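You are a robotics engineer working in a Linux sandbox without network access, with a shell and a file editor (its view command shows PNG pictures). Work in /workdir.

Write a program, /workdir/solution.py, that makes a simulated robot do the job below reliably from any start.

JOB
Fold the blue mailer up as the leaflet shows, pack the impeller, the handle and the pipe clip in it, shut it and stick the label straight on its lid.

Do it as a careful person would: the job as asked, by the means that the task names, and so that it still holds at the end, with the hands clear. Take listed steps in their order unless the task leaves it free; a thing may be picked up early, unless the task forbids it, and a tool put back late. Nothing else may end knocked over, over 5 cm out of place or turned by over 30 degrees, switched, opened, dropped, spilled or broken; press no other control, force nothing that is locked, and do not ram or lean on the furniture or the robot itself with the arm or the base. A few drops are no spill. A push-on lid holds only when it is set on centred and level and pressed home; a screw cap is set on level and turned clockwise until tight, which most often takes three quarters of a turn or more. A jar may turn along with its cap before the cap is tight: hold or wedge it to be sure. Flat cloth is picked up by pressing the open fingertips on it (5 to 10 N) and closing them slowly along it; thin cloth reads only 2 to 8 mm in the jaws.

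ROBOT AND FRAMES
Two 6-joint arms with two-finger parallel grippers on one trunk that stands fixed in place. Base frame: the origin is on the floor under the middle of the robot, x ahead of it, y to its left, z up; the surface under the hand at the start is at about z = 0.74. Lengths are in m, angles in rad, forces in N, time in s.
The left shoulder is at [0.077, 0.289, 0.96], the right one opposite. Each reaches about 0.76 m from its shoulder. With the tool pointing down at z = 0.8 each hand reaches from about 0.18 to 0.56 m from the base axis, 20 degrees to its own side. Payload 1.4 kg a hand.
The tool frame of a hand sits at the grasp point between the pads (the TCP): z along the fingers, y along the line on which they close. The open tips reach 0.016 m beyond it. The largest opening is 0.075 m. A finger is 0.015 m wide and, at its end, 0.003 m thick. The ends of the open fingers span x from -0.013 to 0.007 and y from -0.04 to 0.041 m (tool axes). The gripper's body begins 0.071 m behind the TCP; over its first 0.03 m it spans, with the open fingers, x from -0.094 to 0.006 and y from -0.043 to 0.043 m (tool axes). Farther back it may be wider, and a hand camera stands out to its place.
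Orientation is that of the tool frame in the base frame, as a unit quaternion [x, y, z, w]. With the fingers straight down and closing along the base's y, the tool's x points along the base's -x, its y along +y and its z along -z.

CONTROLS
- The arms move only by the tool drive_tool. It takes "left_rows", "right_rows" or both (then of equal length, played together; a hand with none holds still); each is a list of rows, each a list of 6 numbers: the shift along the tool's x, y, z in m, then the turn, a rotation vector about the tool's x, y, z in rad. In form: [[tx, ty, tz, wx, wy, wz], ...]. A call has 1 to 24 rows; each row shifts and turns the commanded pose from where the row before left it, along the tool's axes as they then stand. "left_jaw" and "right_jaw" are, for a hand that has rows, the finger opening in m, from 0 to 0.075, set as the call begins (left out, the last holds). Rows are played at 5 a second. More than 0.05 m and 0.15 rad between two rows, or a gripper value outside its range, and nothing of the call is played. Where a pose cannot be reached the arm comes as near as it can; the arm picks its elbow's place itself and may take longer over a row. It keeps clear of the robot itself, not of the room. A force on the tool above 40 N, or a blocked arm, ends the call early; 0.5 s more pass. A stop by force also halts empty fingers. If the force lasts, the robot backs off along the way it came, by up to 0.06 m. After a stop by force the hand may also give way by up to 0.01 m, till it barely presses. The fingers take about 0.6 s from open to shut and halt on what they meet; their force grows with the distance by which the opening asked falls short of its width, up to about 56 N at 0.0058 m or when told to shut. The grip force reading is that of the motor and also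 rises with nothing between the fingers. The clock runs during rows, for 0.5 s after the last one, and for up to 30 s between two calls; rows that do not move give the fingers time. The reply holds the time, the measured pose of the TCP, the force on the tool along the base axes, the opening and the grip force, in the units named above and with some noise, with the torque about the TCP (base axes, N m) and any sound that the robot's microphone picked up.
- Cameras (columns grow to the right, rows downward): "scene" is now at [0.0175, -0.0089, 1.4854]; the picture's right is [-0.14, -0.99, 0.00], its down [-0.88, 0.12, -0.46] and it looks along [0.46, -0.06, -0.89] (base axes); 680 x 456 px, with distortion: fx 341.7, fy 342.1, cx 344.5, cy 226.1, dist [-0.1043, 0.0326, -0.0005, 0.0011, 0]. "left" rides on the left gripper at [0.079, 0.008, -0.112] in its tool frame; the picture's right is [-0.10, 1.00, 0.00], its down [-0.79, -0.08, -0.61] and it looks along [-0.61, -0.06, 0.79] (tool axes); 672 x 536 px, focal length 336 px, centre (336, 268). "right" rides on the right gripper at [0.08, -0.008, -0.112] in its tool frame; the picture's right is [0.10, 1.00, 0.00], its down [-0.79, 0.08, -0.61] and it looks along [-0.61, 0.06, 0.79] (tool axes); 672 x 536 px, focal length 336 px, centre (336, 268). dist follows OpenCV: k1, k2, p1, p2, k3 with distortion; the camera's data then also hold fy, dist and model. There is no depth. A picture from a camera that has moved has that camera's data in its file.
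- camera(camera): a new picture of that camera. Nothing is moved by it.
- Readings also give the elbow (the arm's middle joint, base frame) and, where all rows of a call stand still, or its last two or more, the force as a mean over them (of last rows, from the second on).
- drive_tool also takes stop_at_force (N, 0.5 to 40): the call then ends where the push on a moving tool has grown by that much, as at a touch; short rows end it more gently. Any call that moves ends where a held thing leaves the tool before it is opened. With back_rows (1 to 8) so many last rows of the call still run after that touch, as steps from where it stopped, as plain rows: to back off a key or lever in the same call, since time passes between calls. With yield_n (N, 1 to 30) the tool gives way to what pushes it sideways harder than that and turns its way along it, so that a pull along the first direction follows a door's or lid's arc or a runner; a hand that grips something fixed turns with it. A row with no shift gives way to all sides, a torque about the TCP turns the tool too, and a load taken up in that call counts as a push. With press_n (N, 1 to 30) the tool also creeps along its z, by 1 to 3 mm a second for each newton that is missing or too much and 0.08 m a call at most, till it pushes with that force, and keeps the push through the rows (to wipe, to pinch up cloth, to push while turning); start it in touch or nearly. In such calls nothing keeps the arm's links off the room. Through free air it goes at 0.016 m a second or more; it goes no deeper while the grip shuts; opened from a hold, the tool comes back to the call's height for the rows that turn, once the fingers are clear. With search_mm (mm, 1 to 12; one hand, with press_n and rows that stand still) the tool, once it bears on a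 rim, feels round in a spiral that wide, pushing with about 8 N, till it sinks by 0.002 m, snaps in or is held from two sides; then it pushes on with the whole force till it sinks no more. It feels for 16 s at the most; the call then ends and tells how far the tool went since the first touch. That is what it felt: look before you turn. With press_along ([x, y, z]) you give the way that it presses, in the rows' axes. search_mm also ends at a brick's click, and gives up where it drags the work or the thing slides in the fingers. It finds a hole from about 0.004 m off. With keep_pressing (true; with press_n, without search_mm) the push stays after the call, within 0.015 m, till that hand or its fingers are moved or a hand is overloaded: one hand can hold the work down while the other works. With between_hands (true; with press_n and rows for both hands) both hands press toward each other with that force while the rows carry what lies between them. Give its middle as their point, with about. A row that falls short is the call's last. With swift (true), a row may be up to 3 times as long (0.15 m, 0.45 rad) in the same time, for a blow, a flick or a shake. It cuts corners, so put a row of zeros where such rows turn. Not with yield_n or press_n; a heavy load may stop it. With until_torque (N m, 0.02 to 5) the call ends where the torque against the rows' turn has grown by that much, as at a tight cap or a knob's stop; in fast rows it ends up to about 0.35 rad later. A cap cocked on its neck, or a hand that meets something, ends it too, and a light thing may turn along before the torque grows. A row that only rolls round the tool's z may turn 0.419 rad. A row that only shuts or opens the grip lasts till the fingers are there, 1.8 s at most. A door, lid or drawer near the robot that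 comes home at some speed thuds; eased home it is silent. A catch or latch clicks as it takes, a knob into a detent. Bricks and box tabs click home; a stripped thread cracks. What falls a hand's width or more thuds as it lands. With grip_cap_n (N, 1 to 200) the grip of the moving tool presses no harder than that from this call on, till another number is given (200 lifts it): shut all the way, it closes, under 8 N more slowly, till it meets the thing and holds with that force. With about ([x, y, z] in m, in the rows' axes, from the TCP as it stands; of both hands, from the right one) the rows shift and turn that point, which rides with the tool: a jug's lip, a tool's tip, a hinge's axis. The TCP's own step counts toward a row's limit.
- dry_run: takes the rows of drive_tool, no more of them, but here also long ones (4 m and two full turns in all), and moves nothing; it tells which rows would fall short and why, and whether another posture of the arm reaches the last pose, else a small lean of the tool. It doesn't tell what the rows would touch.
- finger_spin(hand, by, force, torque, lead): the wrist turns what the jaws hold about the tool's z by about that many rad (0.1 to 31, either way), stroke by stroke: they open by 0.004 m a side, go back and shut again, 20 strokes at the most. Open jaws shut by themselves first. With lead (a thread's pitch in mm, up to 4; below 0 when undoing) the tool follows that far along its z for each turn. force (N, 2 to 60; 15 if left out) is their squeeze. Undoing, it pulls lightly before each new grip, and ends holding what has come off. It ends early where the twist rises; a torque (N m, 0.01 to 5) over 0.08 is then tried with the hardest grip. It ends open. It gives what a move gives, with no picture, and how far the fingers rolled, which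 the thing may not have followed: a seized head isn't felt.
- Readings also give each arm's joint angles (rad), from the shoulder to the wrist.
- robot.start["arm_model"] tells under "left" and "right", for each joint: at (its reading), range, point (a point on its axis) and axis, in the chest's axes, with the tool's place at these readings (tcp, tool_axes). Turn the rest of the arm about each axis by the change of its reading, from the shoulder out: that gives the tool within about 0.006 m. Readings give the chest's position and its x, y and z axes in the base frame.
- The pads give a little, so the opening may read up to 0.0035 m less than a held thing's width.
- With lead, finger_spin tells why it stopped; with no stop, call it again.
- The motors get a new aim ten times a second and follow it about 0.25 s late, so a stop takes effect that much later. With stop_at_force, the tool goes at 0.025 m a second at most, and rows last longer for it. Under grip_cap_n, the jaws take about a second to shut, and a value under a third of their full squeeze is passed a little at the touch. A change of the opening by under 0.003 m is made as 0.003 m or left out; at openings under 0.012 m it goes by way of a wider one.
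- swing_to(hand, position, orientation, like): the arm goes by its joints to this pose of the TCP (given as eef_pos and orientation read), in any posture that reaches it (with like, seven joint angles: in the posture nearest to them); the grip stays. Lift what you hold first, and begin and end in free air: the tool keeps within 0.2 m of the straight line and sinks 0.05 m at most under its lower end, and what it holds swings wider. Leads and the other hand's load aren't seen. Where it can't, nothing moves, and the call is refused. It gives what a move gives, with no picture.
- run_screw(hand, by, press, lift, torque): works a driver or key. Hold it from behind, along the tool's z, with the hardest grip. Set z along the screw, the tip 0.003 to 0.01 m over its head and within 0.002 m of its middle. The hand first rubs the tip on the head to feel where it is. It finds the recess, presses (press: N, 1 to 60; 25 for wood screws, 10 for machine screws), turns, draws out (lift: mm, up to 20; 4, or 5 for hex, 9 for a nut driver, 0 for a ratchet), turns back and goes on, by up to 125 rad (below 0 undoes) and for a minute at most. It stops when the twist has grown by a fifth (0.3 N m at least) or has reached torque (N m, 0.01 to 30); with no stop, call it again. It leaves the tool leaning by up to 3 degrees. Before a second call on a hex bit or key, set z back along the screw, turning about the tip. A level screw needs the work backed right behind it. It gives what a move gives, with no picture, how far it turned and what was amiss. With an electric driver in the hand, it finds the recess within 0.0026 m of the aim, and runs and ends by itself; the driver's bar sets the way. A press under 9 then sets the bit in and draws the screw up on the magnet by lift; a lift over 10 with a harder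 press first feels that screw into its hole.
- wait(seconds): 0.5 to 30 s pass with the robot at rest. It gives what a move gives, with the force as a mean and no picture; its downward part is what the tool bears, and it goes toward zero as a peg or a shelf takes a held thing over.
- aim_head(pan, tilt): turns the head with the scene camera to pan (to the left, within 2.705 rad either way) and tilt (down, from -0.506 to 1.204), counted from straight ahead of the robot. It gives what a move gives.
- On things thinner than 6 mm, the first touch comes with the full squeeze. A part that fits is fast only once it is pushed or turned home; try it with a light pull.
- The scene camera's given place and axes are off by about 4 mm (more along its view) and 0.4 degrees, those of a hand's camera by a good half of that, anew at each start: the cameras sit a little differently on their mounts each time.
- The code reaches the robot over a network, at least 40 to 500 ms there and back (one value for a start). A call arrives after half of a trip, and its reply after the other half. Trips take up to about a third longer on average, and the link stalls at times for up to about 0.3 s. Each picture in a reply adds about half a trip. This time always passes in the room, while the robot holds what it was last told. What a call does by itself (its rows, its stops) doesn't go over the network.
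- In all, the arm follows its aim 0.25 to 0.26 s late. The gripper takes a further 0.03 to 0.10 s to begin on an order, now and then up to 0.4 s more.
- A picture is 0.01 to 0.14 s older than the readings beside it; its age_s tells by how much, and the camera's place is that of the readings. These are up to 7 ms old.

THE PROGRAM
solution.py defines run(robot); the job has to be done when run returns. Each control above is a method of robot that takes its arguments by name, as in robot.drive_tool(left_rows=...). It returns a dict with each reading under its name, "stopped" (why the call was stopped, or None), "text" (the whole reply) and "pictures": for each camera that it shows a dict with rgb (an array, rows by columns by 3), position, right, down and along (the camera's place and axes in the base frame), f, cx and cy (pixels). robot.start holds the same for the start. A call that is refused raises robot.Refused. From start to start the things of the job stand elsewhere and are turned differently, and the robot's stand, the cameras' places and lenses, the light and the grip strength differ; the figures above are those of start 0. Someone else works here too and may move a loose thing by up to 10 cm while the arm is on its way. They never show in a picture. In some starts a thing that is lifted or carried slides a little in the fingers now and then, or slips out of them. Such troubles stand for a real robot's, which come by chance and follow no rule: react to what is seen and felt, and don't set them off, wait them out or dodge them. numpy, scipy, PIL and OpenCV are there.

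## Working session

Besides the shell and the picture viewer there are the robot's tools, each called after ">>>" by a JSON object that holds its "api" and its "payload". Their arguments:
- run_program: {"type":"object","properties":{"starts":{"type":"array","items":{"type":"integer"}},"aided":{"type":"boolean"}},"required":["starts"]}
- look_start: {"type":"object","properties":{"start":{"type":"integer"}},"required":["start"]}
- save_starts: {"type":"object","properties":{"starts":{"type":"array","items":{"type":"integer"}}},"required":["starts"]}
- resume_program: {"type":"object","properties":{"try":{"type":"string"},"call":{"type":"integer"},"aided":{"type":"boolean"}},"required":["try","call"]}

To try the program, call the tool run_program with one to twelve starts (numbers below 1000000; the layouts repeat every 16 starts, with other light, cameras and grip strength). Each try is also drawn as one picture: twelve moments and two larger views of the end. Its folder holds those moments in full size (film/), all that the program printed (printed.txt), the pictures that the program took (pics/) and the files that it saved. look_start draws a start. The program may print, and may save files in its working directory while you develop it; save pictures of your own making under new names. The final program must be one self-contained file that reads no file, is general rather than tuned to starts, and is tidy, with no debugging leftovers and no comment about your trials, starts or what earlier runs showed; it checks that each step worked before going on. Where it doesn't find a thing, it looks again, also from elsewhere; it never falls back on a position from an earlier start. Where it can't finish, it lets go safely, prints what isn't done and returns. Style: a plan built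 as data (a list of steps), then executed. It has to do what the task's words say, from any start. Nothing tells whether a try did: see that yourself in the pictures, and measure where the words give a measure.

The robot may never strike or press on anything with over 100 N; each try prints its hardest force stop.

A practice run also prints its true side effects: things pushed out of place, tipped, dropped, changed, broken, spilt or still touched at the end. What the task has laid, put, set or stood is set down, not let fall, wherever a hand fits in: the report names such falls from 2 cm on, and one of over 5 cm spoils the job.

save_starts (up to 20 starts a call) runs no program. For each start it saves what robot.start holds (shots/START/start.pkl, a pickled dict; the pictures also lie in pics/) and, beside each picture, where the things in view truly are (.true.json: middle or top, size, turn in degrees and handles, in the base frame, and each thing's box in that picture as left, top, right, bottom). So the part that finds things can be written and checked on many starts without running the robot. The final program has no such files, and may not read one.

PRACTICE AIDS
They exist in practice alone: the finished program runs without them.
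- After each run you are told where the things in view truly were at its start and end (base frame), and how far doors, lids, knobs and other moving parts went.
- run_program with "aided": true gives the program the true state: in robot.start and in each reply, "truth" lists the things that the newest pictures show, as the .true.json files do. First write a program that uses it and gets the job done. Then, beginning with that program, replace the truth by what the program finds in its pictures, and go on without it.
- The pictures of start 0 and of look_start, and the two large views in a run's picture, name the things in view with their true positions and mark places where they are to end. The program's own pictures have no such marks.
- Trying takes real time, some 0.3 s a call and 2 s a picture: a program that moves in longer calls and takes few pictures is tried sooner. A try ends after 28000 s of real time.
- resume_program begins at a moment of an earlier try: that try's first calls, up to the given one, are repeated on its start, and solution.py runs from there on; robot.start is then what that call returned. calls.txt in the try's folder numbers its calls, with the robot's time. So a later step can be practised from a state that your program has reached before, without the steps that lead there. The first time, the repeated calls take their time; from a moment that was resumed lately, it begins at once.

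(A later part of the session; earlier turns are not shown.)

```bash
cd /workdir/src; cat z_dev.py mk.py mock.py; cat d_xfind.py
```

```text
# ---- dev harness
import pickle, traceback, zlib, base64, time
import builtins
LOG=open('log.txt','w')
def print(*a):
    builtins.print(*a,file=LOG,flush=True)
    if MOCK or str(a[0]).startswith(('EXC','END')): builtins.print(*a)
MOCK=False
np.set_printoptions(precision=1, suppress=True, linewidth=200)
TN={'front wall':'front','back wall':'back','lid':'lid','tuck flap':'tuck'}
for _s in HANDS: TN.update({f'{_s} outer wall':f'{_s} outer',f'{_s} wall top':f'{_s} top',f'{_s} inner wall':f'{_s} inner',f'{_s} front ear':f'{_s} front ear',f'{_s} back ear':f'{_s} back ear',f'{_s} lid wing':f'{_s} wing'})
def short(n): return ''.join(w[0] for w in n.split()) if ' ' in n else n
class DevRig(Rig):
    seed=False; clicks=0
    def __init__(s,robot):
        super().__init__(robot); s.truth={}; s.n=0; s.t=0; s.fresh={}; s.note(robot.start)
    def note(s,r):
        s.t=r.get('t',s.t)
        if r.get('truth'): s.fresh={}
        for t in r.get('truth',[]):
            s.truth[t['name']]=t
            if t['name'][12:] in TN and 'now' in t: s.fresh[TN[t['name'][12:]]]=t['now']
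        T={t['name']:t for t in r.get('truth',[])}
        if T and 'blue mailer' not in T and 'blue mailer lid' in T and abs(T['blue mailer lid'].get('now',0)-90)<5 and 'blue mailer front wall' in T:
            c,f=(np.array(T['blue mailer '+n]['centre']) for n in('lid','front wall')); s.truth['blue mailer']=dict(centre=c,yaw=round(np.arctan2(*(c-f)[1::-1])/DEG)-90,tilt=0)
        x=[l for l in r['text'].split('\n') if l and not l.startswith(('left_','right_','chest','head','t:','taken')) and 'joints allow' not in l and 'stops so far' not in l]
        if x or r['stopped']: print('  !!',s.n,str(x)[:170])
    def call(s,control,**a):
        r=super().call(control,**a); s.n+=1; s.note(r)
        if control=='camera': s.pic=r['pictures'][a['camera']]
        return r
    def state(rig): return dict(arms={h:rig.arms[h].__dict__ for h in HANDS},mailer={n:v for n,v in rig.mailer.__dict__.items() if n!='arms'},things={t.name:t.pose for t in (*rig.parts.values(),rig.label)},pinch=getattr(rig,'pinch',None) and rig.pinch.__dict__,rig={n:v for n,v in rig.__dict__.items() if n not in('robot','pic','arms','mailer','parts','label','pinch')})
    def reseed(s,pos=False):
        m=s.truth['blue mailer']; k=s.mailer
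        d=np.r_[m['centre'][:2],(m['yaw']+90)*DEG]-k.x[:3]
        if pos or np.abs(d[:2]).max()>0.012 or abs(d[2])>3*DEG: k.x[:3]+=d; k.shaken(4,1.5)
        for n,a in s.fresh.items(): k.expect(n,a,1.5)
    def picture(s,c,*h):
        if s.seed: s.reseed()
        v=super().picture(c,*h); s.view=None
        pickle.dump((c,s.pic,s.state(),s.fresh),open(f'look{s.n:03d}.pkl','wb'))
        return v
    def look(s,c,*h):
        n=s.n+1
        try: super().look(c,*h)
        finally:
            j,a,k,m=s.odd
            if j>0.012 or a<0.85 or k<0.6*m: print(f'  look{n} {c} {k}/{m} jump {j*1e3:.0f} agree {a:.2f}')
    def measure(s,name,likely,*a):
        r=super().measure(name,likely,*a); s.show(f"  measure {name} likely {likely:.0f} -> {'None' if r is None else '%.1f+-%.1f'%(r,s.mailer.doubt(name))} true {s.fresh.get(name,'?')}"); return r
    def show(s,tag,*hs):
        o=f'{tag} #{s.n} '
        for h in hs: o+=f"{h[0]}:{s.where(h)} F{np.round(s.arms[h].force@s.mailer.frame[:3,:3]).astype(int)} j{s.arms[h].jaw*1000:.1f}/{getattr(s.arms[h],'squeeze',0):.0f} "
        m=s.truth.get('blue mailer')
        b=m and (round(m['centre'][0]*500),round(m['centre'][1]*500),m['yaw'],m['tilt'],*np.round(s.mailer.x[:2]*300))
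        if m and b!=s.__dict__.get('lastbox'): s.lastbox=b; o+=f"box({m['centre'][0]*1000:.0f},{m['centre'][1]*1000:.0f},{m['yaw']+90:.0f}{',t%d'%m['tilt'] if m['tilt'] else ''}) "+f"e({s.mailer.x[0]*1e3-m['centre'][0]*1e3:.0f},{s.mailer.x[1]*1e3-m['centre'][1]*1e3:.0f},{s.mailer.x[2]/DEG-m['yaw']-90:.0f}) "
        said=s.__dict__.setdefault('said',{}); new={n:a for n,a in sorted(s.fresh.items()) if abs(a-said.get(n,0))>1.5}; said.update(new)
        o+=' '.join(f'{short(n)}={a:.0f}' for n,a in new.items())
        print(o)
def restore(st,robot=None):
    rig=DevRig.__new__(DevRig); rig.robot=robot
    rig.arms={h:Arm.__new__(Arm) for h in HANDS}; rig.mailer=Tracker.__new__(Tracker)
    for h in HANDS: rig.arms[h].__dict__.update(st['arms'][h]); rig.arms[h].limits[2,0]=STRAIGHT_ELBOW
    rig.taken_from=rig.pinch=None; rig.mailer.holder=None; rig.mailer.laden={'base'} if st['rig'].get('stage',0)>34 else set(); rig.mailer.settled=set(st['rig'].get('locked',()))|{n for n in CREASES if 'ear' in n and st['mailer']['x'][ANGLE[n]]>80*DEG}; rig.home=(*st['mailer']['x'][:2],st['mailer']['x'][2]/DEG); rig.mailer.__dict__.update(st['mailer'],arms=rig.arms); rig.parts,rig.label=make_parts(),make_label(); rig.__dict__.update(st['rig'])
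    for t in (*rig.parts.values(),rig.label): t.pose=st.get('things',{}).get(t.name)
    if st.get('pinch'): rig.pinch=Pinch.__new__(Pinch); rig.pinch.__dict__.update(st['pinch'])
    rig.mailer.seen_at={h:v if type(v) is tuple else (v,rig.arms[h].load) for h,v in rig.mailer.seen_at.items()}; return rig
class Stop(BaseException): pass
def stop(rig): raise Stop
def run(robot):
    global recover
    k0=0
    if RESUME:
        opts=[(*pickle.loads(zlib.decompress(base64.b64decode(b))),k) for b,k in RESUME]
        k0,st,k=min(opts,key=lambda o:abs(o[1]['rig']['t']-robot.start['t'])); rig=restore(st,robot); k0=k0 if k is None else k
    else: rig=DevRig(robot)
    if type(robot).__name__=='Mock': robot.attach(rig)
    skip=[k0]; rig.stage=k0
    def wrap(k,f):
        def step(rig,*a):
            if k<skip[0]: return
            skip[0]=0; rig.stage=k; rig.step=f.__name__
            print('==',k,f.__name__,*[x for x in a if len(str(x))<12],f'@{rig.n} t={rig.t:.0f}',*[f'{h[0]}-res {(m.sent-m.q-m.load)*1e3}' for h,m in rig.arms.items() if np.abs(m.sent-m.q-m.load).max()>0.042])
            pickle.dump((k,rig.state()),open(f'ck{rig.n}.pkl','wb'))
            try: f(rig,*a)
            except Trouble as e:
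                print('EXC',k,f'@{rig.n}',str(e)[:110],[f.name for f in traceback.extract_tb(e.__traceback__)][1:4]); raise
        return step
    count=iter(range(999)); plan=[(aim,[(wrap(next(count),f),*a) for f,*a in steps]) for aim,steps in DEV]
    try: carry_out(rig,plan)
    except Stop: pass
    except Exception as e: print('EXC',repr(e),[(f.name,f.lineno) for f in traceback.extract_tb(e.__traceback__)][1:])
    print('END',rig.stage,rig.n)
def upto(name,nth=0,extra=()):
    "PLAN cut before the nth step of that name"
    out=[]
    for aim,steps in PLAN:
        for i,(f,*a) in enumerate(steps):
            if f.__name__==name:
                if nth==0: return out+[(aim,steps[:i]+list(extra)+[(stop,)])]
                nth-=1
        out.append((aim,steps))
def _lab(s):
    t=s.truth['label']; m=s.truth['blue mailer']; p=carry(inverse(pose((*m['centre'][:2],TABLE),about('z',m['yaw']+90))),np.array(t['centre']))*1e3
    return f"L{p.round()} yaw{t['yaw']-m['yaw']:.0f} t{t['tilt']} z{t.get('foot_top_z')} f{s.truth.get('label feeder',{}).get('centre')}"
DevRig.lab=_lab
def _part(s,p):
    p=s.parts[p] if type(p) is str else p; s.last=p.name
    t=s.truth[p.name]; c=np.array(t['centre']); m=s.truth['blue mailer']; b=carry(inverse(pose((*m['centre'][:2],TABLE),about('z',m['yaw']+90))),c)*1e3
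    return f"T{(b if abs(b[1])<100 else c*1e3).round()} y{t['yaw']:.0f} t{t['tilt']} "+(f"e{(p.pose[:2,3]-c[:2])*1e3}" if p.pose is not None else '')
DevRig.part=_part
#!/usr/bin/env python3
"mk.py exp.py [run:start:call[:step] ...]: build a dev solution, optionally resuming at stages of earlier runs"
import sys,glob,zlib,base64,pickle,os,py_compile
os.chdir('/workdir/src'); s=''.join(open(f).read() for f in sorted(glob.glob('[a-y]_*.py')))+open('z_dev.py').read()+open('x/com.py').read()+open(sys.argv[1]).read()
r=[]
for a in sys.argv[2:]:
    n,st,call,*k=a.split(':'); d=f'../runs/{int(n):03d}_start{st}'; b=open(f'{d}/ck{call}.pkl','rb').read(); r.append((base64.b64encode(zlib.compress(b)),int(k[0]) if k else None))
    print('resume',os.path.basename(d),pickle.loads(b)[1]['rig']['n'],'step',pickle.loads(b)[0])
open('../solution.py','w').write(s+f'\nRESUME={r!r}\n'); py_compile.compile('../solution.py',doraise=True)
"kinematic stand-in for the robot: catches exceptions, unreachable poses and keep-clear hits. usage: mock.py start"
import sys,os,pickle,json,glob,io,contextlib
sys.path[:0]=['/workdir','/workdir/dev']; os.chdir('/workdir/dev'); import geo
os.makedirs('/tmp/mock',exist_ok=True); os.chdir('/tmp/mock')
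import solution as S, numpy as np
S.MOCK=True
import g2; os.chdir('/tmp/mock')
S.fit_sheet=lambda v,p,o,s:(p,1.0)
def _reloc(t,*a):
    if t.x[:2].any(): return 1
    m=M0.rig.truth['blue mailer']; t.x[:3]=*m['centre'][:2],((m['yaw']+270)%360-180)*S.DEG; return 1
S.Tracker.relocate=_reloc; S.Tracker.agreement=lambda t,v:1
S.Tracker.update=lambda t,v:(np.arange(200),np.ones(200,bool))
def _search(t,v,c,r,least=0):
    if t.pose is None: T=M0.rig.truth[t.name]; lab=t.name=='label'; t.pose=S.pose(T['centre'],S.about('z',T['yaw']+90*lab))@S.pose((-0.0455*lab,0,0))
    t.score=1; M0.was[t.name]=S.on_table(t); return True
S.Thing.search=_search
_sd=S.set_down
def set_down(rig,end):
    part=rig.parts[rig.last]; part.pose=end@S.inverse(M0.at)@M0.was[part.name]; _sd(rig,end)
S.set_down=set_down
S.Tracker.surprise=lambda t,v:(-1,0,0)
S.Tracker.find=lambda t,v,n,lo,hi:(t.expect(n,t.angle(n),0.5),99)[1]
class Mock:
    class Refused(Exception): pass
    def __init__(s,n):
        s.start=pickle.load(open(f'/workdir/shots/{n}/start.pkl','rb')); t={}
        for f in glob.glob(f'/workdir/shots/{n}/pics/*.true.json'):
            j=json.load(open(f)); t.update({x['name']:x for x in(j if isinstance(j,list) else j['things'])})
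        s.start['truth']=list(t.values()); s.said=set()
        s.X={h:S.inverse(S.Arm(h,s.start).chain(S.Arm(h,s.start).q)[0])@S.View(h,s.start['pictures'][h]).told for h in S.HANDS}
    def attach(s,rig):
        s.rig=rig; rig.seed=False; s.q={h:a.q for h,a in rig.arms.items()}; s.jaw={h:a.jaw for h,a in rig.arms.items()}
        cm=S.Arm.commands
        def commands(arm,path,forces,*x):
            q=arm.wanted; out=cm(arm,path,forces,*x); o=rig.arms[S.OTHER[arm.hand]]; B=geo.full(o.hand,o.goal,o.wanted,o.jaw)
            for M,qc in list(zip(path,out))[::2]+[(path[-1],out[-1])]:
                C=geo.full(arm.hand,arm.chain(qc)[0]@S.TIP,qc,arm.jaw); Bc=geo.full(o.hand,o.chain(o.sent)[0]@S.TIP,o.sent,o.jaw)
                q=arm.solve(M,q); M0=M; M=arm.chain(q+arm.offset)[0]@S.TIP; bent=np.linalg.norm(S.turn_of(M0[:3,:3].T@M[:3,:3]))/S.DEG; A=geo.full(arm.hand,M,q,arm.jaw); l=geo.hand(arm.hand,arm.jaw)[1]; n=len(l)
                fr=rig.mailer.poses; hc=g2.handclear(arm.hand,M,s.jaw[arm.hand] if s.nj is None else s.nj,fr); hc.pop('plate'); hc.pop('table'); hc.update({'L'+k:d.min() for k,d in g2.pd(fr,A[n:]).items()})
                for k,v,lim in(*[(k,v,0.003) for k,v in hc.items()],('cplate',geo.plate(C[:n,:3]).min(),0.010),('clink',(geo.plate(C[n:,:3])-C[n:,3]).min(),0.018),('carm',geo.armarm(C[::2],Bc[::2]),0.015),('plate',geo.plate(A[:n,:3]).min(),0.008),('arm',geo.armarm(A[::2],B[::2]),0.015),('feeder',(S.to_feeder(rig,A[:,:3])-A[:,3]).min() if rig.label.pose is not None and rig.step!='take_label' else 1,0.012),('table',A[:n][l>1,2].min()-0.74,0.008),('bent',-bent/1000,-0.001)):
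                    if v<lim: s.warn(rig,arm.hand,k,v,M)
            return out
        S.Arm.commands=commands; mv=S.Rig.move
        def move(r,h,*a,**k):
            s.nj=k['jaw']/1000 if k.get('jaw') is not None else None; return mv(r,h,*a,**k)
        S.Rig.move=move
    nj=None; W={}; was={}
    def warn(s,rig,h,k,v,M):
        key=(rig.stage,h,k); p=S.carry(S.inverse(rig.mailer.frame),M[:3,3])*1e3; w=s.W.setdefault(key,[9,None,rig.n,rig.n]); w[3]=rig.n
        if v<w[0]: w[:2]=v,p
    def reply(s):
        r=dict(stopped=None,text='',t=0)
        for h,a in s.rig.arms.items():
            q=np.zeros(7); q[S.JOINTS]=s.q[h]; r.update({h+'_joint angles':q,h+'_eef_pos':a.chain(s.q[h])[0][:3,3],h+'_force':[0,0,0],h+'_gripper_width':0.009 if abs(s.jaw[h]-0.007)<1e-6 else max(s.jaw[h],0.002),h+'_grasp_force':33})
        return r
    def drive_tool(s,**k):
        for h in S.HANDS:
            if h+'_rows' in k:
                R=np.array(k[h+'_rows']); assert len(R)<=24 and np.linalg.norm(R[:,:3],axis=1).max()<0.05 and np.linalg.norm(R[:,3:],axis=1).max()<0.15
                s.q[h]=s.rig.arms[h].wanted; s.jaw[h]=k.get(h+'_jaw',s.jaw[h])
        if k.get('grip_cap_n')==22:
            s.at=s.rig.arms['left'].goal; s.jaw['left']=S.HANDLING[s.rig.last].width/1e3
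        r=s.reply()
        if abs(k.get('left_jaw',0)-0.013)<1e-9 or abs(k.get('right_jaw',0)-0.013)<1e-9: r['text']='heard: click, click'
        return r
    def swing_to(s,**k): return s.reply()
    def wait(s,seconds): return s.reply()
    def aim_head(s,pan,tilt): return s.reply()
    def camera(s,camera):
        p=dict(s.start['pictures'][camera]); p['rgb']=p['rgb']*0+120
        if camera in S.HANDS:
            M=s.rig.arms[camera].chain(s.q[camera])[0]@s.X[camera]; p.update(position=M[:3,3],right=M[:3,0],down=M[:3,1],along=M[:3,2])
        return dict(stopped=None,text='',pictures={camera:p})
o=io.StringIO()
M0=Mock(int(sys.argv[1]))
with contextlib.redirect_stdout(o): S.run(M0)
for l in o.getvalue().split('\n'):
    if l.startswith(('EXC','stroke')) or len(sys.argv)>2: print(l)
    elif l.startswith('=='):
        k=int(l.split()[1]); w=[f"{h[0]}:{n} {v[0]*1e3:.0f}@{v[2]}-{v[3]}({v[1][0]:.0f},{v[1][1]:.0f},{v[1][2]:.0f})" for (st,h,n),v in Mock.W.items() if st==k and(len(sys.argv)<2 or os.environ.get('ALL') or n in('cplate','clink','carm','plate','arm','bent','table','feeder'))]
        if w or os.environ.get('V'): print(l.split(' t=')[0][:50],*w)


# ---------------------------------------------------------------- searching

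class Chart:
    """A picture redrawn on a level plane. Rows run along x, columns along y."""

    def __init__(self, view, height, centre, reach, cell):
        self.view, self.height, self.cell = view, height, cell
        self.corner = np.subtract(centre[:2], reach)
        x, y = np.meshgrid(*[low + np.arange(2 * r / cell) * cell for low, r in
                             zip(self.corner, np.broadcast_to(reach, 2))], indexing="ij")
        self.places = np.dstack([x, y])
        points = np.c_[x.ravel(), y.ravel(), np.full(x.size, height)]
        self.pixels = view.project(points).reshape(*x.shape, 2).astype(np.float32)
        ahead = view.depth(points) > 0.6 * np.linalg.norm(points - view.eye, axis=1)
        self.seen = ahead.reshape(x.shape) & ~view.covered(self.pixels)

    def draw(self, image):
        return cv2.remap(image.astype(np.float32), self.pixels, None, cv2.INTER_LINEAR) * self.seen

    def stamp(self, shapes, radius):
        """Outlines (in metres about the middle), each with its value, as a small square map."""
        n = int(radius / self.cell)
        fine = np.zeros((3 * (2 * n + 1),) * 2, np.float32)
        for outline, value in shapes:
            cv2.fillPoly(fine, [np.round(3 * (outline[:, 1::-1] / self.cell + n) + 1).astype(np.int32)], value)
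        return cv2.GaussianBlur(cv2.resize(fine, (2 * n + 1,) * 2, interpolation=cv2.INTER_AREA), (0, 0), 0.6)

    def match(self, image, stamps, centre, reach):
        """The best fit within reach of any of the stamps, which are given by their yaw: score (1 at best), x, y, yaw."""
        def spread(values, kernel):
            return cv2.filter2D(values.astype(np.float32), -1, kernel, borderType=cv2.BORDER_CONSTANT)

        evidence, best = self.draw(image), (-1, 0, 0, 0)
        near = np.all(np.abs(self.places - centre[:2]) <= reach, 2)
        for yaw, (stamp, window) in stamps.items():
            own = spread(0.25 + 0.75 * self.seen, stamp ** 2)
            scores = 2 * spread(evidence, stamp) / (spread(evidence ** 2, window) + np.maximum(own, 0.6 * (stamp ** 2).sum()))
            k = np.unravel_index(np.where(near, scores, -1).argmax(), scores.shape)
            best = max(best, (scores[k], *self.places[k], yaw))
        return best


def ring(radius, start, end, centre=0.0):
    return [(radius * cos(a), centre + radius * sin(a)) for a in np.linspace(start, end, 24)]


def oblong(x0, x1, y):
    return [(x0, -y), (x1, -y), (x1, y), (x0, y)]


def coloured(low, high, view):
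    """Where the picture has a strong colour with a hue between these degrees."""
    hue, saturation, value = cv2.split(cv2.cvtColor(view.rgb / 255, cv2.COLOR_RGB2HSV))
    inside = np.minimum(hue - low, high - hue) / 4
    return np.clip(inside, 0, 1) * np.clip((saturation - 0.3) / 0.2, 0, 1) * (value > 0.1)


def lighter(view, size):
    """How much lighter than its surroundings each pixel is, as a ratio's logarithm."""
    grey = view.rgb.mean(2)
    small = cv2.resize(grey, None, fx=0.25, fy=0.25, interpolation=cv2.INTER_AREA)
    around = cv2.medianBlur(np.clip(small, 0, 255).astype(np.uint8), size)
    return np.log((grey + 8) / (cv2.resize(around, grey.shape[::-1]) + 8.0))


def white(view):
    colourless = view.rgb.min(2) > 0.72 * view.rgb.max(2)
    return np.clip((lighter(view, 35 if view.name in HANDS else 11) - 0.04) / 0.16, 0, 1) * colourless


def printed(view):
    """1 where the picture shows white paper with print on it, -1 where it is much darker than such paper nearby."""
    def square(mm):
        return np.ones((int(mm * MM * view.focus[0] * -view.pose[2, 2] / (view.eye[2] - FEEDER_TOP)) | 1,) * 2, np.uint8)

    grey = view.rgb.min(2)
    paper = cv2.morphologyEx(grey, cv2.MORPH_CLOSE, square(20))
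    ink = np.clip((1 - grey / (paper + 1) - 0.04) / 0.08, 0, 1) * (paper > 0.85 * cv2.dilate(paper, square(60)))
    near = cv2.dilate(cv2.blur(ink.astype(np.float32), square(24).shape), square(50)) > 0.15
    share = paper / (cv2.dilate(paper * near, square(120)) + 1)
    return np.where(share > 0.72, near * np.clip((share - 0.72) / 0.15, 0, 1), np.clip((share - 0.72) / 0.15, -1, 0))


class Thing:
    """Something with a known outline (mm) at a known height, the score that is sure to be it, and where it was last seen."""

    def __init__(self, name, test, height, shapes, sure=0.7, yaws=range(0, 360, 6), margin=7):
        self.name, self.test, self.height, self.sure, self.yaws, self.margin = name, test, height, sure, yaws, margin
        self.shapes = [(np.c_[outline, np.zeros(len(outline))] * MM, value) for outline, value in shapes]
        self.radius = max(np.linalg.norm(outline, axis=1).max() for outline, _ in self.shapes)
        self.pose = None

    def search(self, view, centre, reach, least=None):
        """Look for it within reach of the centre. Returns whether it is there."""
        def stamps(yaws):
            made = {}
            for yaw in yaws:
                stamp = chart.stamp([(outline @ about("z", yaw).T, value) for outline, value in self.shapes],
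                                    self.radius + (self.margin + 3) * MM)
                edge = np.ones((2 * int(self.margin * MM / chart.cell) + 1,) * 2, np.uint8)
                made[yaw] = stamp, cv2.dilate((np.abs(stamp) > 0.1).astype(np.float32), edge)
            return made

        evidence = self.test(view)
        chart = Chart(view, self.height, centre, np.add(reach, self.radius), 2.5 * MM)
        _, x, y, yaw = chart.match(evidence, stamps(self.yaws), centre, np.add(reach, 0.02))
        chart = Chart(view, self.height, (x, y), self.radius + 0.02, MM)
        self.score, x, y, yaw = chart.match(evidence, stamps(yaw + np.arange(-6, 7, 1.5)), (x, y), 0.015)
        found = self.score > (least or self.sure)
        if found:
            self.pose = pose((x, y, self.height), about("z", yaw))
        return found


def make_parts():
    bar = [(47.5, -15), (47.5, 4), (36.5, 15), (-36.5, 15), (-47.5, 4), (-47.5, -15),
           (-36.5, -15), (-36.5, -1), (-31, 4), (31, 4), (36.5, -1), (36.5, -15)]
    plate = [(-27, -20), (27, -20), (27, -12), (-27, -12)]
    clasp = ring(20.5, 118, 422, 2.5) + ring(15, 422, 118, 2.5)
    return {part.name: part for part in (
        Thing("handle", partial(coloured, 38, 68), TABLE + 9 * MM, [(bar, 1)], 0.65),
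        Thing("impeller", partial(coloured, 4, 36), TABLE + 7 * MM, [(ring(26.5, 0, 360), 1)], yaws=[0]),
        Thing("pipe clip", white, TABLE + 15 * MM, [(plate, 1), (clasp, 1)], 0.82))}


LABEL_LONG, LABEL_WIDE, OVERHANG = 91, 100, 23
LABEL = oblong(0, LABEL_LONG, LABEL_WIDE / 2)
FEEDER_TOP = TABLE + 75 * MM


def make_label():
    """The label on its feeder. Its origin is the middle of the edge that stands out."""
    shapes = [(oblong(-16, OVERHANG + 100, 68), -1), (LABEL, 1)]
    return Thing("label", printed, FEEDER_TOP, shapes, yaws=range(-54, 55, 6), margin=0)


def fit_sheet(view, place, outline, sigma):
    """Fit the outline (mm) of a white sheet to a picture, from a guess of its pose with this doubt (mm, degrees).

    Returns the pose, and the share of the edge in view that matches."""
    sheet = Panel("", None, None, None, outline)
    rim, out, grey = sheet.rim[:, :3], sheet.rim[:, 3:], view.rgb.min(2)
    cov = np.diag(np.square(np.multiply(sigma, [MM] * 3 + [DEG] * 3)))
    change, steps = np.zeros(6), np.arange(-40, 40.1, 0.5)

    def drawn(x, points):
        return view.project(carry(place @ pose(x[:3], turn(x[3:])), points))

    for k in range(10):
        pixels = drawn(change, rim)
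        along = drawn(change, rim + np.cross(out, UP) * MM) - pixels
        normals = along[:, ::-1] * (1, -1) / np.linalg.norm(along, axis=1)[:, None]
        normals *= np.sign(((drawn(change, rim + out * MM) - pixels) * normals).sum(1))[:, None]
        jac = np.array([((drawn(change + 1e-4 * unit, rim) - pixels) * normals).sum(1) * 1e4 for unit in np.eye(6)]).T
        spread = np.hypot(1, np.sqrt(((jac @ cov) * jac).sum(1)) * 0.55 ** k)
        line = pixels[:, None] + normals[:, None] * steps[None, :, None]
        shade, covered = view.sample(grey, line), view.covered(line)
        paper = np.percentile(view.sample(grey, drawn(change, rim - out * 12 * MM)), 80)
        inside = np.min([np.roll(shade, n, 1) for n in (3, 6, 9)], 0)
        outside = np.max([np.roll(shade, -n, 1) for n in (3, 6, 9)], 0)
        slope = np.roll(shade, 1, 1) - np.roll(shade, -1, 1)
        good = (inside > 0.72 * paper) & (outside < 0.9 * inside) & (np.abs(steps) < np.minimum(35, 3 * spread)[:, None])
        good &= ~np.roll(covered, 4, 1) & ~np.roll(covered, -4, 1)
        miss, ok = steps[np.where(good, slope, -1).argmax(1)], good.any(1)
        step = np.zeros(6)
        for _ in range(4):
            weight = ok / spread / (1 + ((miss - jac @ step) / spread) ** 2) ** 2
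            step = np.linalg.solve(np.linalg.inv(cov) + jac.T @ (weight[:, None] * jac),
                                   jac.T @ (weight * miss) - np.linalg.solve(cov, change))
        change += step
    shown = ~view.covered(pixels)
    return place @ pose(change[:3], turn(change[3:])), (ok & (np.abs(miss) < 1.6)).sum() / max(shown.sum(), len(rim) / 2)
```

```bash
cd /workdir/src; cat lg.sh; W=170 ./lg.sh 97 104 46 50 | head -70; cat b_arm.py
```

```text
#!/bin/bash
# lg.sh run start from to : part of a log, without the slide's rows
sed -n "/^== ${3:-0} /,/^== ${4:-999} /p" /workdir/runs/$(printf %03d $1)_start$2/log.txt | grep -v '^    [0-9]' | grep -v "^  !! [0-9]* \[.stops so far[^,]*,[^,]*N.\]$" | cut -c1-${W:-190}
== 46 carry_box right 0.41 0.02 30 @668 t=1416
carried #671 r:[-21.4 -88.5  47.9] F[-1  1 11] j8.9/38 box(406,27,31) e(1,-5,-1) ri=90
== 47 let_wall_go right @671 t=1420
== 48 park right @674 t=1428
== 49 shut_lid left @675 t=1431
lead 4 64 [ 1.9 -1.6  2.1] #683 l:[ 42.2   4.6 178.3] F[ 5 -6  3] j72.0/1 box(403,24,30) e(1,-2,-1) back=90 lid=5 rt=90 tuck=67
lead 9 76 [ 4.1 -2.9  2.9] #685 l:[ 28.9   4.5 168. ] F[ 6 -5  3] j72.0/1 lid=9 tuck=75
lead 13 88 [ 6.3 -4.3  2.8] #687 l:[ 20.1   4.4 155.4] F[ 4 -4  4] j72.0/0 lid=14 tuck=86
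lead 18 100 [ 7.6 -4.   1.6] #689 l:[ 14.9   0.9 143.1] F[-1  1  5] j72.0/1 lid=15 tuck=97
close 104 [ 8.4 -3.9  1.7] #691 l:[ 11.6   0.5 140.4] F[ 4 -4  4] j59.3/0 tuck=106
close 114 [ 9.4 -2.9  1.4] #693 l:[ 12.5  -0.7 138.1] F[ 3 -4  4] j52.8/1 box(400,22,30) e(4,-0,-1) tuck=116
close 125 [ 8.4 -2.4  2. ] #695 l:[ 19.4  -1.8 133.3] F[ 1 -3  1] j45.1/2 box(397,19,30) e(7,3,-1) lid=5 tuck=133
roof 27 125 seen 13 131+-2.8 [ 6.5 -2.4  1.7] #697 l:[ 19.8   2.  126.9] F[ 3 -4  3] j45.1/1 box(397,19,30) e(3,-3,-0) lid=12
roof 36 125 seen 17 128+-2.6 [ 3.5 -3.2  0.3] #699 l:[ 16.9   1.8 122. ] F[ 3 -4  3] j45.1/1 box(393,17,30) e(4,-3,-0) lid=14 tuck=137
roof 44 125 seen 13 126+-1.9 [ 0.8 -3.9 -0. ] #701 l:[ 23.1   2.2 111.8] F[ 3 -5  1] j45.1/1 box(382,10,30) e(4,-2,0) lid=10
down [-4.6 -4.  -9.6] #706 l:[10.4  1.5 96.6] F[-1  3  9] j45.4/4 box(371,3,29) e(15,5,1) lid=18 tuck=135
down [-12.   -6.5 -12. ] #708 l:[ 8.7 -0.7 99.4] F[-3  6 13] j60.7/2 box(371,4,29,t3) e(15,4,1) lid=15 tuck=93
down [-12.   -8.5 -12. ] #710 l:[ 1.6 -2.9 97.9] F[ 1  3 19] j73.9/2 box(371,4,29,t5) e(15,4,1) lid=17
down [-12.  -10.7 -12. ] #712 l:[ 2.8 -3.7 96.7] F[ 1  5 19] j73.9/2 box(371,4,29,t7) e(15,4,1) lid=20
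down [-12. -12. -12.] #714 l:[10.5 -5.4 92.7] F[ 2  6 20] j74.2/4 box(373,4,29,t15) e(13,4,1) lid=32
down [-12. -12. -12.] #716 l:[12.2 -8.9 91.8] F[ 2  7 16] j74.2/3 box(374,3,28,t18) e(12,5,2) lid=36 tuck=90
roof 89 90 seen 10 68+-1.0 [-12. -12. -12.] #719 l:[ 18.6  -5.5 180.5] F[-1  0 -3] j73.7/0 box(375,1,29,t4) e(10,3,1) lid=14 tuck=67
shut 20 68 #721 box(369,10,26) e(2,-6,-0) 
EXC 49 @721 the lid doesn't stay shut ['shut_lid']
Trouble in shutting the lid: the lid doesn't stay shut.
stock front90/? back90/? lid20/? tuck67/66.1 lo89/89.6 lt90/89.5 li89/? lfe89/? lbe89/? lw92/92.3 ro89/? rt90/89.5 ri90/? rfe89/89.5 rbe89/? rw95/93.6 #732 
  look738 right 78/133 jump 33 agree 0.95
Trouble in shutting the lid: the mailer has been moved.
stock front89/? back90/? lid20/18.7 tuck82/81.5 lo89/89.6 lt90/89.5 li89/89.9 lfe89/? lbe89/? lw93/92.2 ro89/? rt90/? ri90/? rfe89/? rbe89/? rw94/? #752 box(364,45,22) e(
  look758 right 91/143 jump 31 agree 0.95
Trouble in shutting the lid: the mailer has been moved.
stock front89/? back90/? lid18/17.2 tuck83/81.5 lo89/89.6 lt90/89.5 li89/89.9 lfe89/89.5 lbe89/? lw92/92.2 ro89/? rt90/? ri90/? rfe89/? rbe89/? rw92/? #774 box(369,82,21)
  look779 right 101/156 jump 31 agree 0.95
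Trouble in shutting the lid: the mailer has been moved.
Not done: shutting the lid; laying the label on the lid; pressing the label down.
END 49 786
# ---------------------------------------------------------------- arms

JOINTS = [0, 1, 3, 4, 5, 6]
CHEST = np.array([0, 0, 0.96])
TIP = pose((0.002, 0, 0.016))
PALM = pose((0.006, 0, -0.068))
STIFFNESS = np.array([80, 80, 80, 10, 10, 10.0])
LAG_UP = np.array([5.7, 15, 12, 8, 9.5, 11.5]) * 1e-3
LAG_DOWN = np.array([-5.7, -21, -14, -13, -10.5, -10.5]) * 1e-3
MOST_GIVE = 0.135
STRAIGHT_ELBOW = 0.3
LEVER = np.array([0.35, 0.4, 0.4, 0.24, 0.18, 0.05])
FINGER = ((0.017, (-0.004, 0.008), (0, 0.004)), (-0.055, (-0.094, 0.009), (0, 0.025)))
HAND = np.array([(x, y, -0.078, 0.013) for x in (-0.083, -0.057, -0.031, -0.005) for y in (-0.032, 0, 0.032)]
                + [(-0.044, 0, -0.115, 0.032), (0.085, 0, -0.122, 0.033), (0.03, 0, -0.125, 0.015)])
PLINTH = np.array([0.16, 0.848])


class Arm:
    """Kinematics of one arm, and the commands that make up for its soft, rubbing joints."""

    def __init__(self, hand, start):
        model = start["arm_model"][hand]
        self.hand = hand
        self.home = np.array(model["at"])[JOINTS]
        self.limits = np.array(model["range"])[JOINTS]
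        self.limits[2, 0] = STRAIGHT_ELBOW
        self.points = np.array(model["point"])[JOINTS] + CHEST
        self.axes = np.array(model["axis"])[JOINTS]
        self.axes /= np.linalg.norm(self.axes, axis=1)[:, None]
        u, _, v = np.linalg.svd(np.array(model["tool_axes"]).T)
        self.tool = pose(np.array(model["tcp"]) + CHEST, u @ v)
        self.offset = np.zeros(6)
        self.lag_up, self.lag_down = LAG_UP.copy(), LAG_DOWN.copy()
        self.read(start)
        self.resync()

    def resync(self):
        self.sent, self.wanted = self.q.copy(), self.q.copy()
        self.way, self.load = np.zeros(6), np.zeros(6)

    def chain(self, q):
        """The TCP's pose, and a point and the axis of each joint."""
        m, points, axes = np.eye(4), [], []
        for point, axis, angle in zip(self.points, self.axes, q - self.home):
            points.append(carry(m, point))
            axes.append(m[:3, :3] @ axis)
            m = m @ pivot(point, axis * angle)
        return m @ self.tool, np.array(points), np.array(axes)

    def jacobian(self, q, at=np.eye(4)):
        m, points, axes = self.chain(q)
        m = m @ at
        return m, np.vstack([np.cross(axes, m[:3, 3] - points).T, axes.T])

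    def read(self, reply):
        q = np.array(reply[self.hand + "_joint angles"])[JOINTS]
        m, jac = self.jacobian(q)
        miss = reply[self.hand + "_eef_pos"] - m[:3, 3]
        self.q = q + jac[:3].T @ np.linalg.solve(jac[:3] @ jac[:3].T + 0.03 * np.eye(3), miss)
        self.force = np.array(reply[self.hand + "_force"])
        self.jaw = reply[self.hand + "_gripper_width"]
        self.squeeze = reply[self.hand + "_grasp_force"]

    @property
    def tip(self):
        """Where the fingertips truly are."""
        return self.chain(self.q + self.offset)[0] @ TIP

    @property
    def goal(self):
        """Where the fingertips were last meant to be."""
        return self.chain(self.wanted + self.offset)[0] @ TIP

    def solve(self, target, q):
        """Joint readings near q that put the fingertips at target, or None. At a joint's end the tool leans a little."""
        low, high = (self.limits + [0.06, -0.06]).T
        for k in range(50):
            weight = np.repeat([1, 0.2 if k < 12 else 0.015], 3)
            m, jac = self.jacobian(q + self.offset, TIP)
            miss = np.r_[target[:3, 3] - m[:3, 3], turn_of(target[:3, :3] @ m[:3, :3].T)]
            if np.linalg.norm(weight * miss) < 3e-5 and k < 12:
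                return q
            jac, free = weight[:, None] * jac, np.ones(6)
            for _ in range(2):
                step = np.linalg.solve((jac * free).T @ (jac * free) + 1e-5 * np.eye(6), (jac * free).T @ (weight * miss))
                free *= ~(((q <= low) & (step < 0)) | ((q >= high) & (step > 0)))
            if k > 12 and np.abs(step).max() < 1e-3:
                break
            q = np.clip(q + step * min(1, 0.4 / np.abs(step).max()), low, high)
        return q if np.linalg.norm(miss[:3]) < 1.5 * MM and np.linalg.norm(miss[3:]) < 16 * DEG else None

    def posture(self, target, q=None):
        """Joint readings that put the fingertips exactly at target, found from q or else from scratch, or None."""
        out = target[:3, 3] - self.points[0]
        guesses = [(-SIGN[self.hand] * np.arctan2(out[1], out[0]), 0.5, 1.5, 1.0, 1.57, roll) for roll in (0, 1.4, -1.4)]
        weight = np.repeat([1, 0.2], 3)
        for q in np.array(guesses if q is None else [q]):
            last = np.inf
            for k in range(25):
                m, jac = self.jacobian(q + self.offset, TIP)
                miss, jac = weight * np.r_[(target - m)[:3, 3], turn_of(target @ inverse(m))], weight[:, None] * jac
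                if np.linalg.norm(miss) < 3e-4:
                    return q
                if k > 4 and np.linalg.norm(miss) > 0.9 * last:
                    break
                step, last = np.linalg.solve(jac.T @ jac + 1e-4 * np.eye(6), jac.T @ miss), np.linalg.norm(miss)
                q = np.clip(q + step * min(1, 0.6 / np.abs(step).max()), *(self.limits + [0.06, -0.06]).T)
        return None

    def commands(self, path, forces, contact=TIP):
        """Joint commands that take the fingertips along the path while the hand pushes with the given forces."""
        q, way, out = self.wanted, self.way, []
        for target, force in zip(path, forces):
            before, q = q, self.solve(target, q)
            if q is None:
                raise Trouble(f"the {self.hand} hand can't reach {np.round(target[:3, 3], 3).tolist()}")
            way = np.where(np.abs(q - before) > 4e-4, np.sign(q - before), way)
            lag = (self.lag_up * (1 + way) + self.lag_down * (1 - way)) / 2
            jac = self.jacobian(q, contact)[1][:3]
            load = jac.T @ force / STIFFNESS
            load /= max(1, np.linalg.norm(jac @ load) / MOST_GIVE)
            out.append(np.clip(q + lag + load, *(self.limits + [0.02, -0.02]).T))
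        self.wanted, self.way, self.load = q, way, load
        return out

    def learn(self, before):
        """Note how far each joint trailed, and turn back those that ran too far."""
        lag, miss = self.sent - self.load - self.q, self.wanted - self.q
        slid = (miss * self.way > 0) | ((self.q - before) * self.way > 0.0015)
        up = np.clip(lag, LAG_UP - 0.012, LAG_UP + 0.015)
        down = np.clip(lag, LAG_DOWN - 0.015, LAG_DOWN + 0.012)
        self.lag_up = np.where(slid & (self.way > 0), up, self.lag_up)
        self.lag_down = np.where(slid & (self.way < 0), down, self.lag_down)
        self.way = np.where(np.abs(miss) * LEVER > 0.0004, np.sign(miss), self.way)

    def spring(self, q, miss):
        """The push of fingertips that are kept off their aim by miss."""
        jac = self.jacobian(q, TIP)[1][:3]
        return np.linalg.solve(jac @ (jac / STIFFNESS).T, miss)

    def shortfall(self):
        """By how much the fingertips push harder than was allowed for."""
        return self.spring(self.q, (self.goal - self.tip)[:3, 3])

    def step(self, a, b):
        m = inverse(self.chain(a)[0]) @ self.chain(b)[0]
        return np.r_[m[:3, 3], turn_of(m)]

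    def balls(self, q, jaw):
        """Middles and radii of balls that stand for the arm and the hand, but for the fingertips."""
        m, points, axes = self.chain(q + self.offset)
        fingers = [(0.004 - k * 1.25 * d, s * (jaw / 2 + 0.2 * d), 0.016 - d, 0.003 + 0.07 * d)
                   for d in (0.025, 0.04, 0.055, 0.07) for k in (0, 0.33, 0.67, 1) for s in (1, -1)]
        hand = np.vstack([fingers, HAND])
        links = [np.linspace(a, b, n) for a, b, n in zip(points[1:], points[2:], (6, 8, 3, 3))]
        links = np.vstack(links + [points[k] + np.outer((1, -1), axes[k]) * 0.027 for k in (3, 4)])
        return np.vstack([carry(m, hand[:, :3]), links]), np.r_[hand[:, 3], np.full(len(links), 0.037)]

    def hulls(self):
        """Corner points of the convex parts of the hand and the arm."""
        m, points, _ = self.chain(self.q + self.offset)
        parts = [[(x, s * (self.jaw / 2 + y), z) for z, xs, ys in FINGER for x in xs for y in ys] for s in (1, -1)]
        half = max(0.046, self.jaw / 2 + 0.026)
        parts.append([(x, y, z) for x in (-0.094, 0.01) for y in (-half, half) for z in (-0.1, -0.053)])
        parts = [carry(m, np.array(part)) for part in parts]
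        ball = np.array([(x, y, z) for x in (-1, 1) for y in (-1, 1) for z in (-1, 1)]) * 0.033
        ends = [carry(m, np.array([-0.044, 0, -0.1])), *points[:0:-1]]
        parts += [np.vstack([a + ball, b + ball]) for a, b in zip(ends, ends[1:])]
        lens = carry(m, np.array([0.085, 0, -0.12]))
        return parts, np.vstack([lens + 0.7 * ball, ends[0] + 0.5 * ball])
```

```bash
cd /workdir/src; W=170 ./lg.sh 97 98 46 50 | head -50; cat /tmp/t2.py; cat sh.py
```

```text
== 46 carry_box right 0.41 0.02 30 @671 t=1442
carried #674 r:[-24.  -89.   47.9] F[ 0  2 10] j9.2/18 box(403,23,29) e(8,-0,-0) ri=87
== 47 let_wall_go right @674 t=1446
== 48 park right @677 t=1454
== 49 shut_lid left @678 t=1458
  look681 left 67/71 jump 15 agree 0.99
lead 7 65 [ 0.6 -1.8 -0.4] #686 l:[ 37.2   3.8 179.8] F[ 6 -5  3] j72.1/0 box(393,16,25) e(12,5,1) lid=8 rt=93 tuck=62
lead 11 77 [ 1.5 -3.3 -0.8] #688 l:[ 26.9   3.6 167.7] F[ 5 -4  3] j72.1/1 lid=11 tuck=74
lead 14 88 [ 2.9 -4.6 -1.2] #690 l:[ 19.4   3.4 154.4] F[ 5 -4  2] j72.1/1 back=91 lid=15 tuck=85
lead 18 100 [ 5.3 -4.8 -3.1] #692 l:[ 13.3   2.5 144.5] F[0 1 4] j72.1/1 lid=18 tuck=91
close 104 [ 5.8 -5.6 -4.3] #694 l:[ 12.7   1.9 143. ] F[ 4 -4  3] j59.4/1 box(394,16,25) e(11,5,1) tuck=100
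close 114 [ 7.3 -5.  -5.7] #696 l:[ 12.    0.3 140.4] F[ 3 -4  4] j51.6/1 box(393,14,25) e(12,7,1) tuck=109
close 125 [ 9.7 -3.4 -8.6] #698 l:[ 12.4  -1.  140.4] F[ 2 -3  6] j44.4/5 box(393,13,25) e(12,8,1) tuck=115
roof 27 125 seen 30 125+-7.0 [  9.3  -1.1 -11.8] #700 l:[  5.6  -4.  129.8] F[ 2 -3  5] j44.1/3 box(398,12,26) e(6,9,1) lid=28
roof 36 125 seen 39 125+-7.0 [  7.2   1.5 -12. ] #702 l:[ -3.6  -6.2 121.6] F[ 0 -2  4] j43.9/2 box(404,11,26) e(5,11,2) lid=37
roof 44 125 seen 48 125+-7.0 [  5.1   4.5 -12. ] #704 l:[-11.6  -6.6 112.3] F[ 0 -3  5] j43.9/2 box(406,12,26) e(5,11,2) lid=46
down [-1.4  3.6 -6.4] #709 l:[-23.    3.4  84.5] F[-1  4  2] j46.0/0 box(410,26,26) e(1,-3,2) lid=71 tuck=103
down [-3.6  2.1 -5.7] #711 l:[-31.6   3.2  83.8] F[-1  5  2] j60.1/0 box(407,25,26) e(4,-2,2) lid=73
down [-2.7 -0.8 -3.2] #713 l:[-44.8   9.2  73.8] F[0 0 4] j74.2/1 box(400,26,26) e(11,-3,2) lid=82 tuck=97
down [-2.1 -2.9 -2. ] #715 l:[-46.    7.6  69.1] F[0 5 2] j74.2/0 box(400,25,26) e(11,-2,2) lid=86 tuck=93
down [-1.5 -4.9 -2.3] #717 l:[-46.4   7.5  64.7] F[0 4 3] j74.2/0 lid=90 tuck=90
down [-0.9 -6.6 -1.9] #719 l:[-46.8   6.7  63.1] F[0 5 3] j74.2/1 
roof 89 90 seen 89 90+-7.0 [-0.9 -6.6 -1.9] #722 l:[-43.5   0.5 165.9] F[ 0 -1 -2] j74.1/0 box(400,24,26) e(12,-2,3) 
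shut 90 86 #725 box(400,24,26) e(7,-1,0) 
== 50 take_label @725 t=1528
import sys,pickle,numpy as np
sys.path.insert(0,'/workdir'); import solution as S
W=sys.stdout.write
st=pickle.load(open(f'/workdir/shots/0/start.pkl','rb')); R=S.Arm('right',st); L=S.Arm('left',st)
def m(a,P):
    q=a.posture(P); return ' -- ' if q is None else '%.2f(%d)'%(np.abs(a.limits.T-q).min(),np.abs(a.limits.T-q).min(0).argmin())
for x,y,yaw in ((0.41,0.02,30),(0.41,0.02,20),(0.41,0.02,10),(0.38,0.02,30),(0.38,0.02,20),(0.41,0.06,20),(0.41,-0.02,20),(0.41,0.06,10),(0.425,0.06,0)):
    F=S.pose((x,y,0.74),S.about('z',yaw))
    W(f'{x} {y} {yaw} R: '+' '.join(m(R,F@S.pose((0,-0.087,0.063),S.aim('right',h,l,s))) for h,l,s in ((0,0,72),(0,0,65),(0,20,72),(0,-20,72),(-15,0,72),(0,40,72)))
      +' L: '+' '.join(m(L,F@S.pose((X,0,z),S.aim('left',90,25,sd))) for X,z,sd in ((0.045,0.22,24),(0.045,0.18,24),(0.015,0.14,0),(-0.015,0.085,-18),(-0.04,0.068,-5)))+'\n')
#!/usr/bin/env python3
"sh.py run[:start] cols scale n...: montage of looks with the model's outline as it was before (red) and after (green) a refit"
import sys,glob,pickle,cv2,numpy as np
sys.path.insert(0,'/workdir'); import solution as S
r,_,st=sys.argv[1].partition(':')
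d=glob.glob(f'/workdir/runs/{int(r):03d}_start{st or "*"}')[0]; cols=int(sys.argv[2]); sc=float(sys.argv[3]); ims=[]
for n in sys.argv[4:]:
    plain=n.endswith('p'); n=int(n.rstrip('p')); c,pic,st,fresh=pickle.load(open(f'{d}/look{n:03d}.pkl','rb')); k=S.restore(st).mailer
    v=S.View(c,pic); k.prepare(v); im=cv2.resize(np.asarray(pic['rgb'])[:,:,::-1],None,fx=sc,fy=sc,interpolation=cv2.INTER_AREA if sc<1 else cv2.INTER_CUBIC)
    if not plain:
        for p in k.outline(v)[2]: cv2.circle(im,tuple(map(int,(p+0.5)*sc)),0,(0,0,255),-1)
        k.update(v)
        for p in k.outline(v)[2]: cv2.circle(im,tuple(map(int,(p+0.5)*sc)),1,(0,255,0),-1)
    if c!='scene': im=im[::-1,::-1].copy()
    cv2.putText(im,f'{n} {c}',(3,14),0,0.5,(0,255,255),1); ims.append(im)
H=max(i.shape[0] for i in ims);W=max(i.shape[1] for i in ims)
g=np.zeros((H*((len(ims)+cols-1)//cols),W*cols,3),np.uint8)
for k,i in enumerate(ims): g[k//cols*H:k//cols*H+i.shape[0],k%cols*W:k%cols*W+i.shape[1]]=i
cv2.imwrite('/tmp/m.png',g)
```

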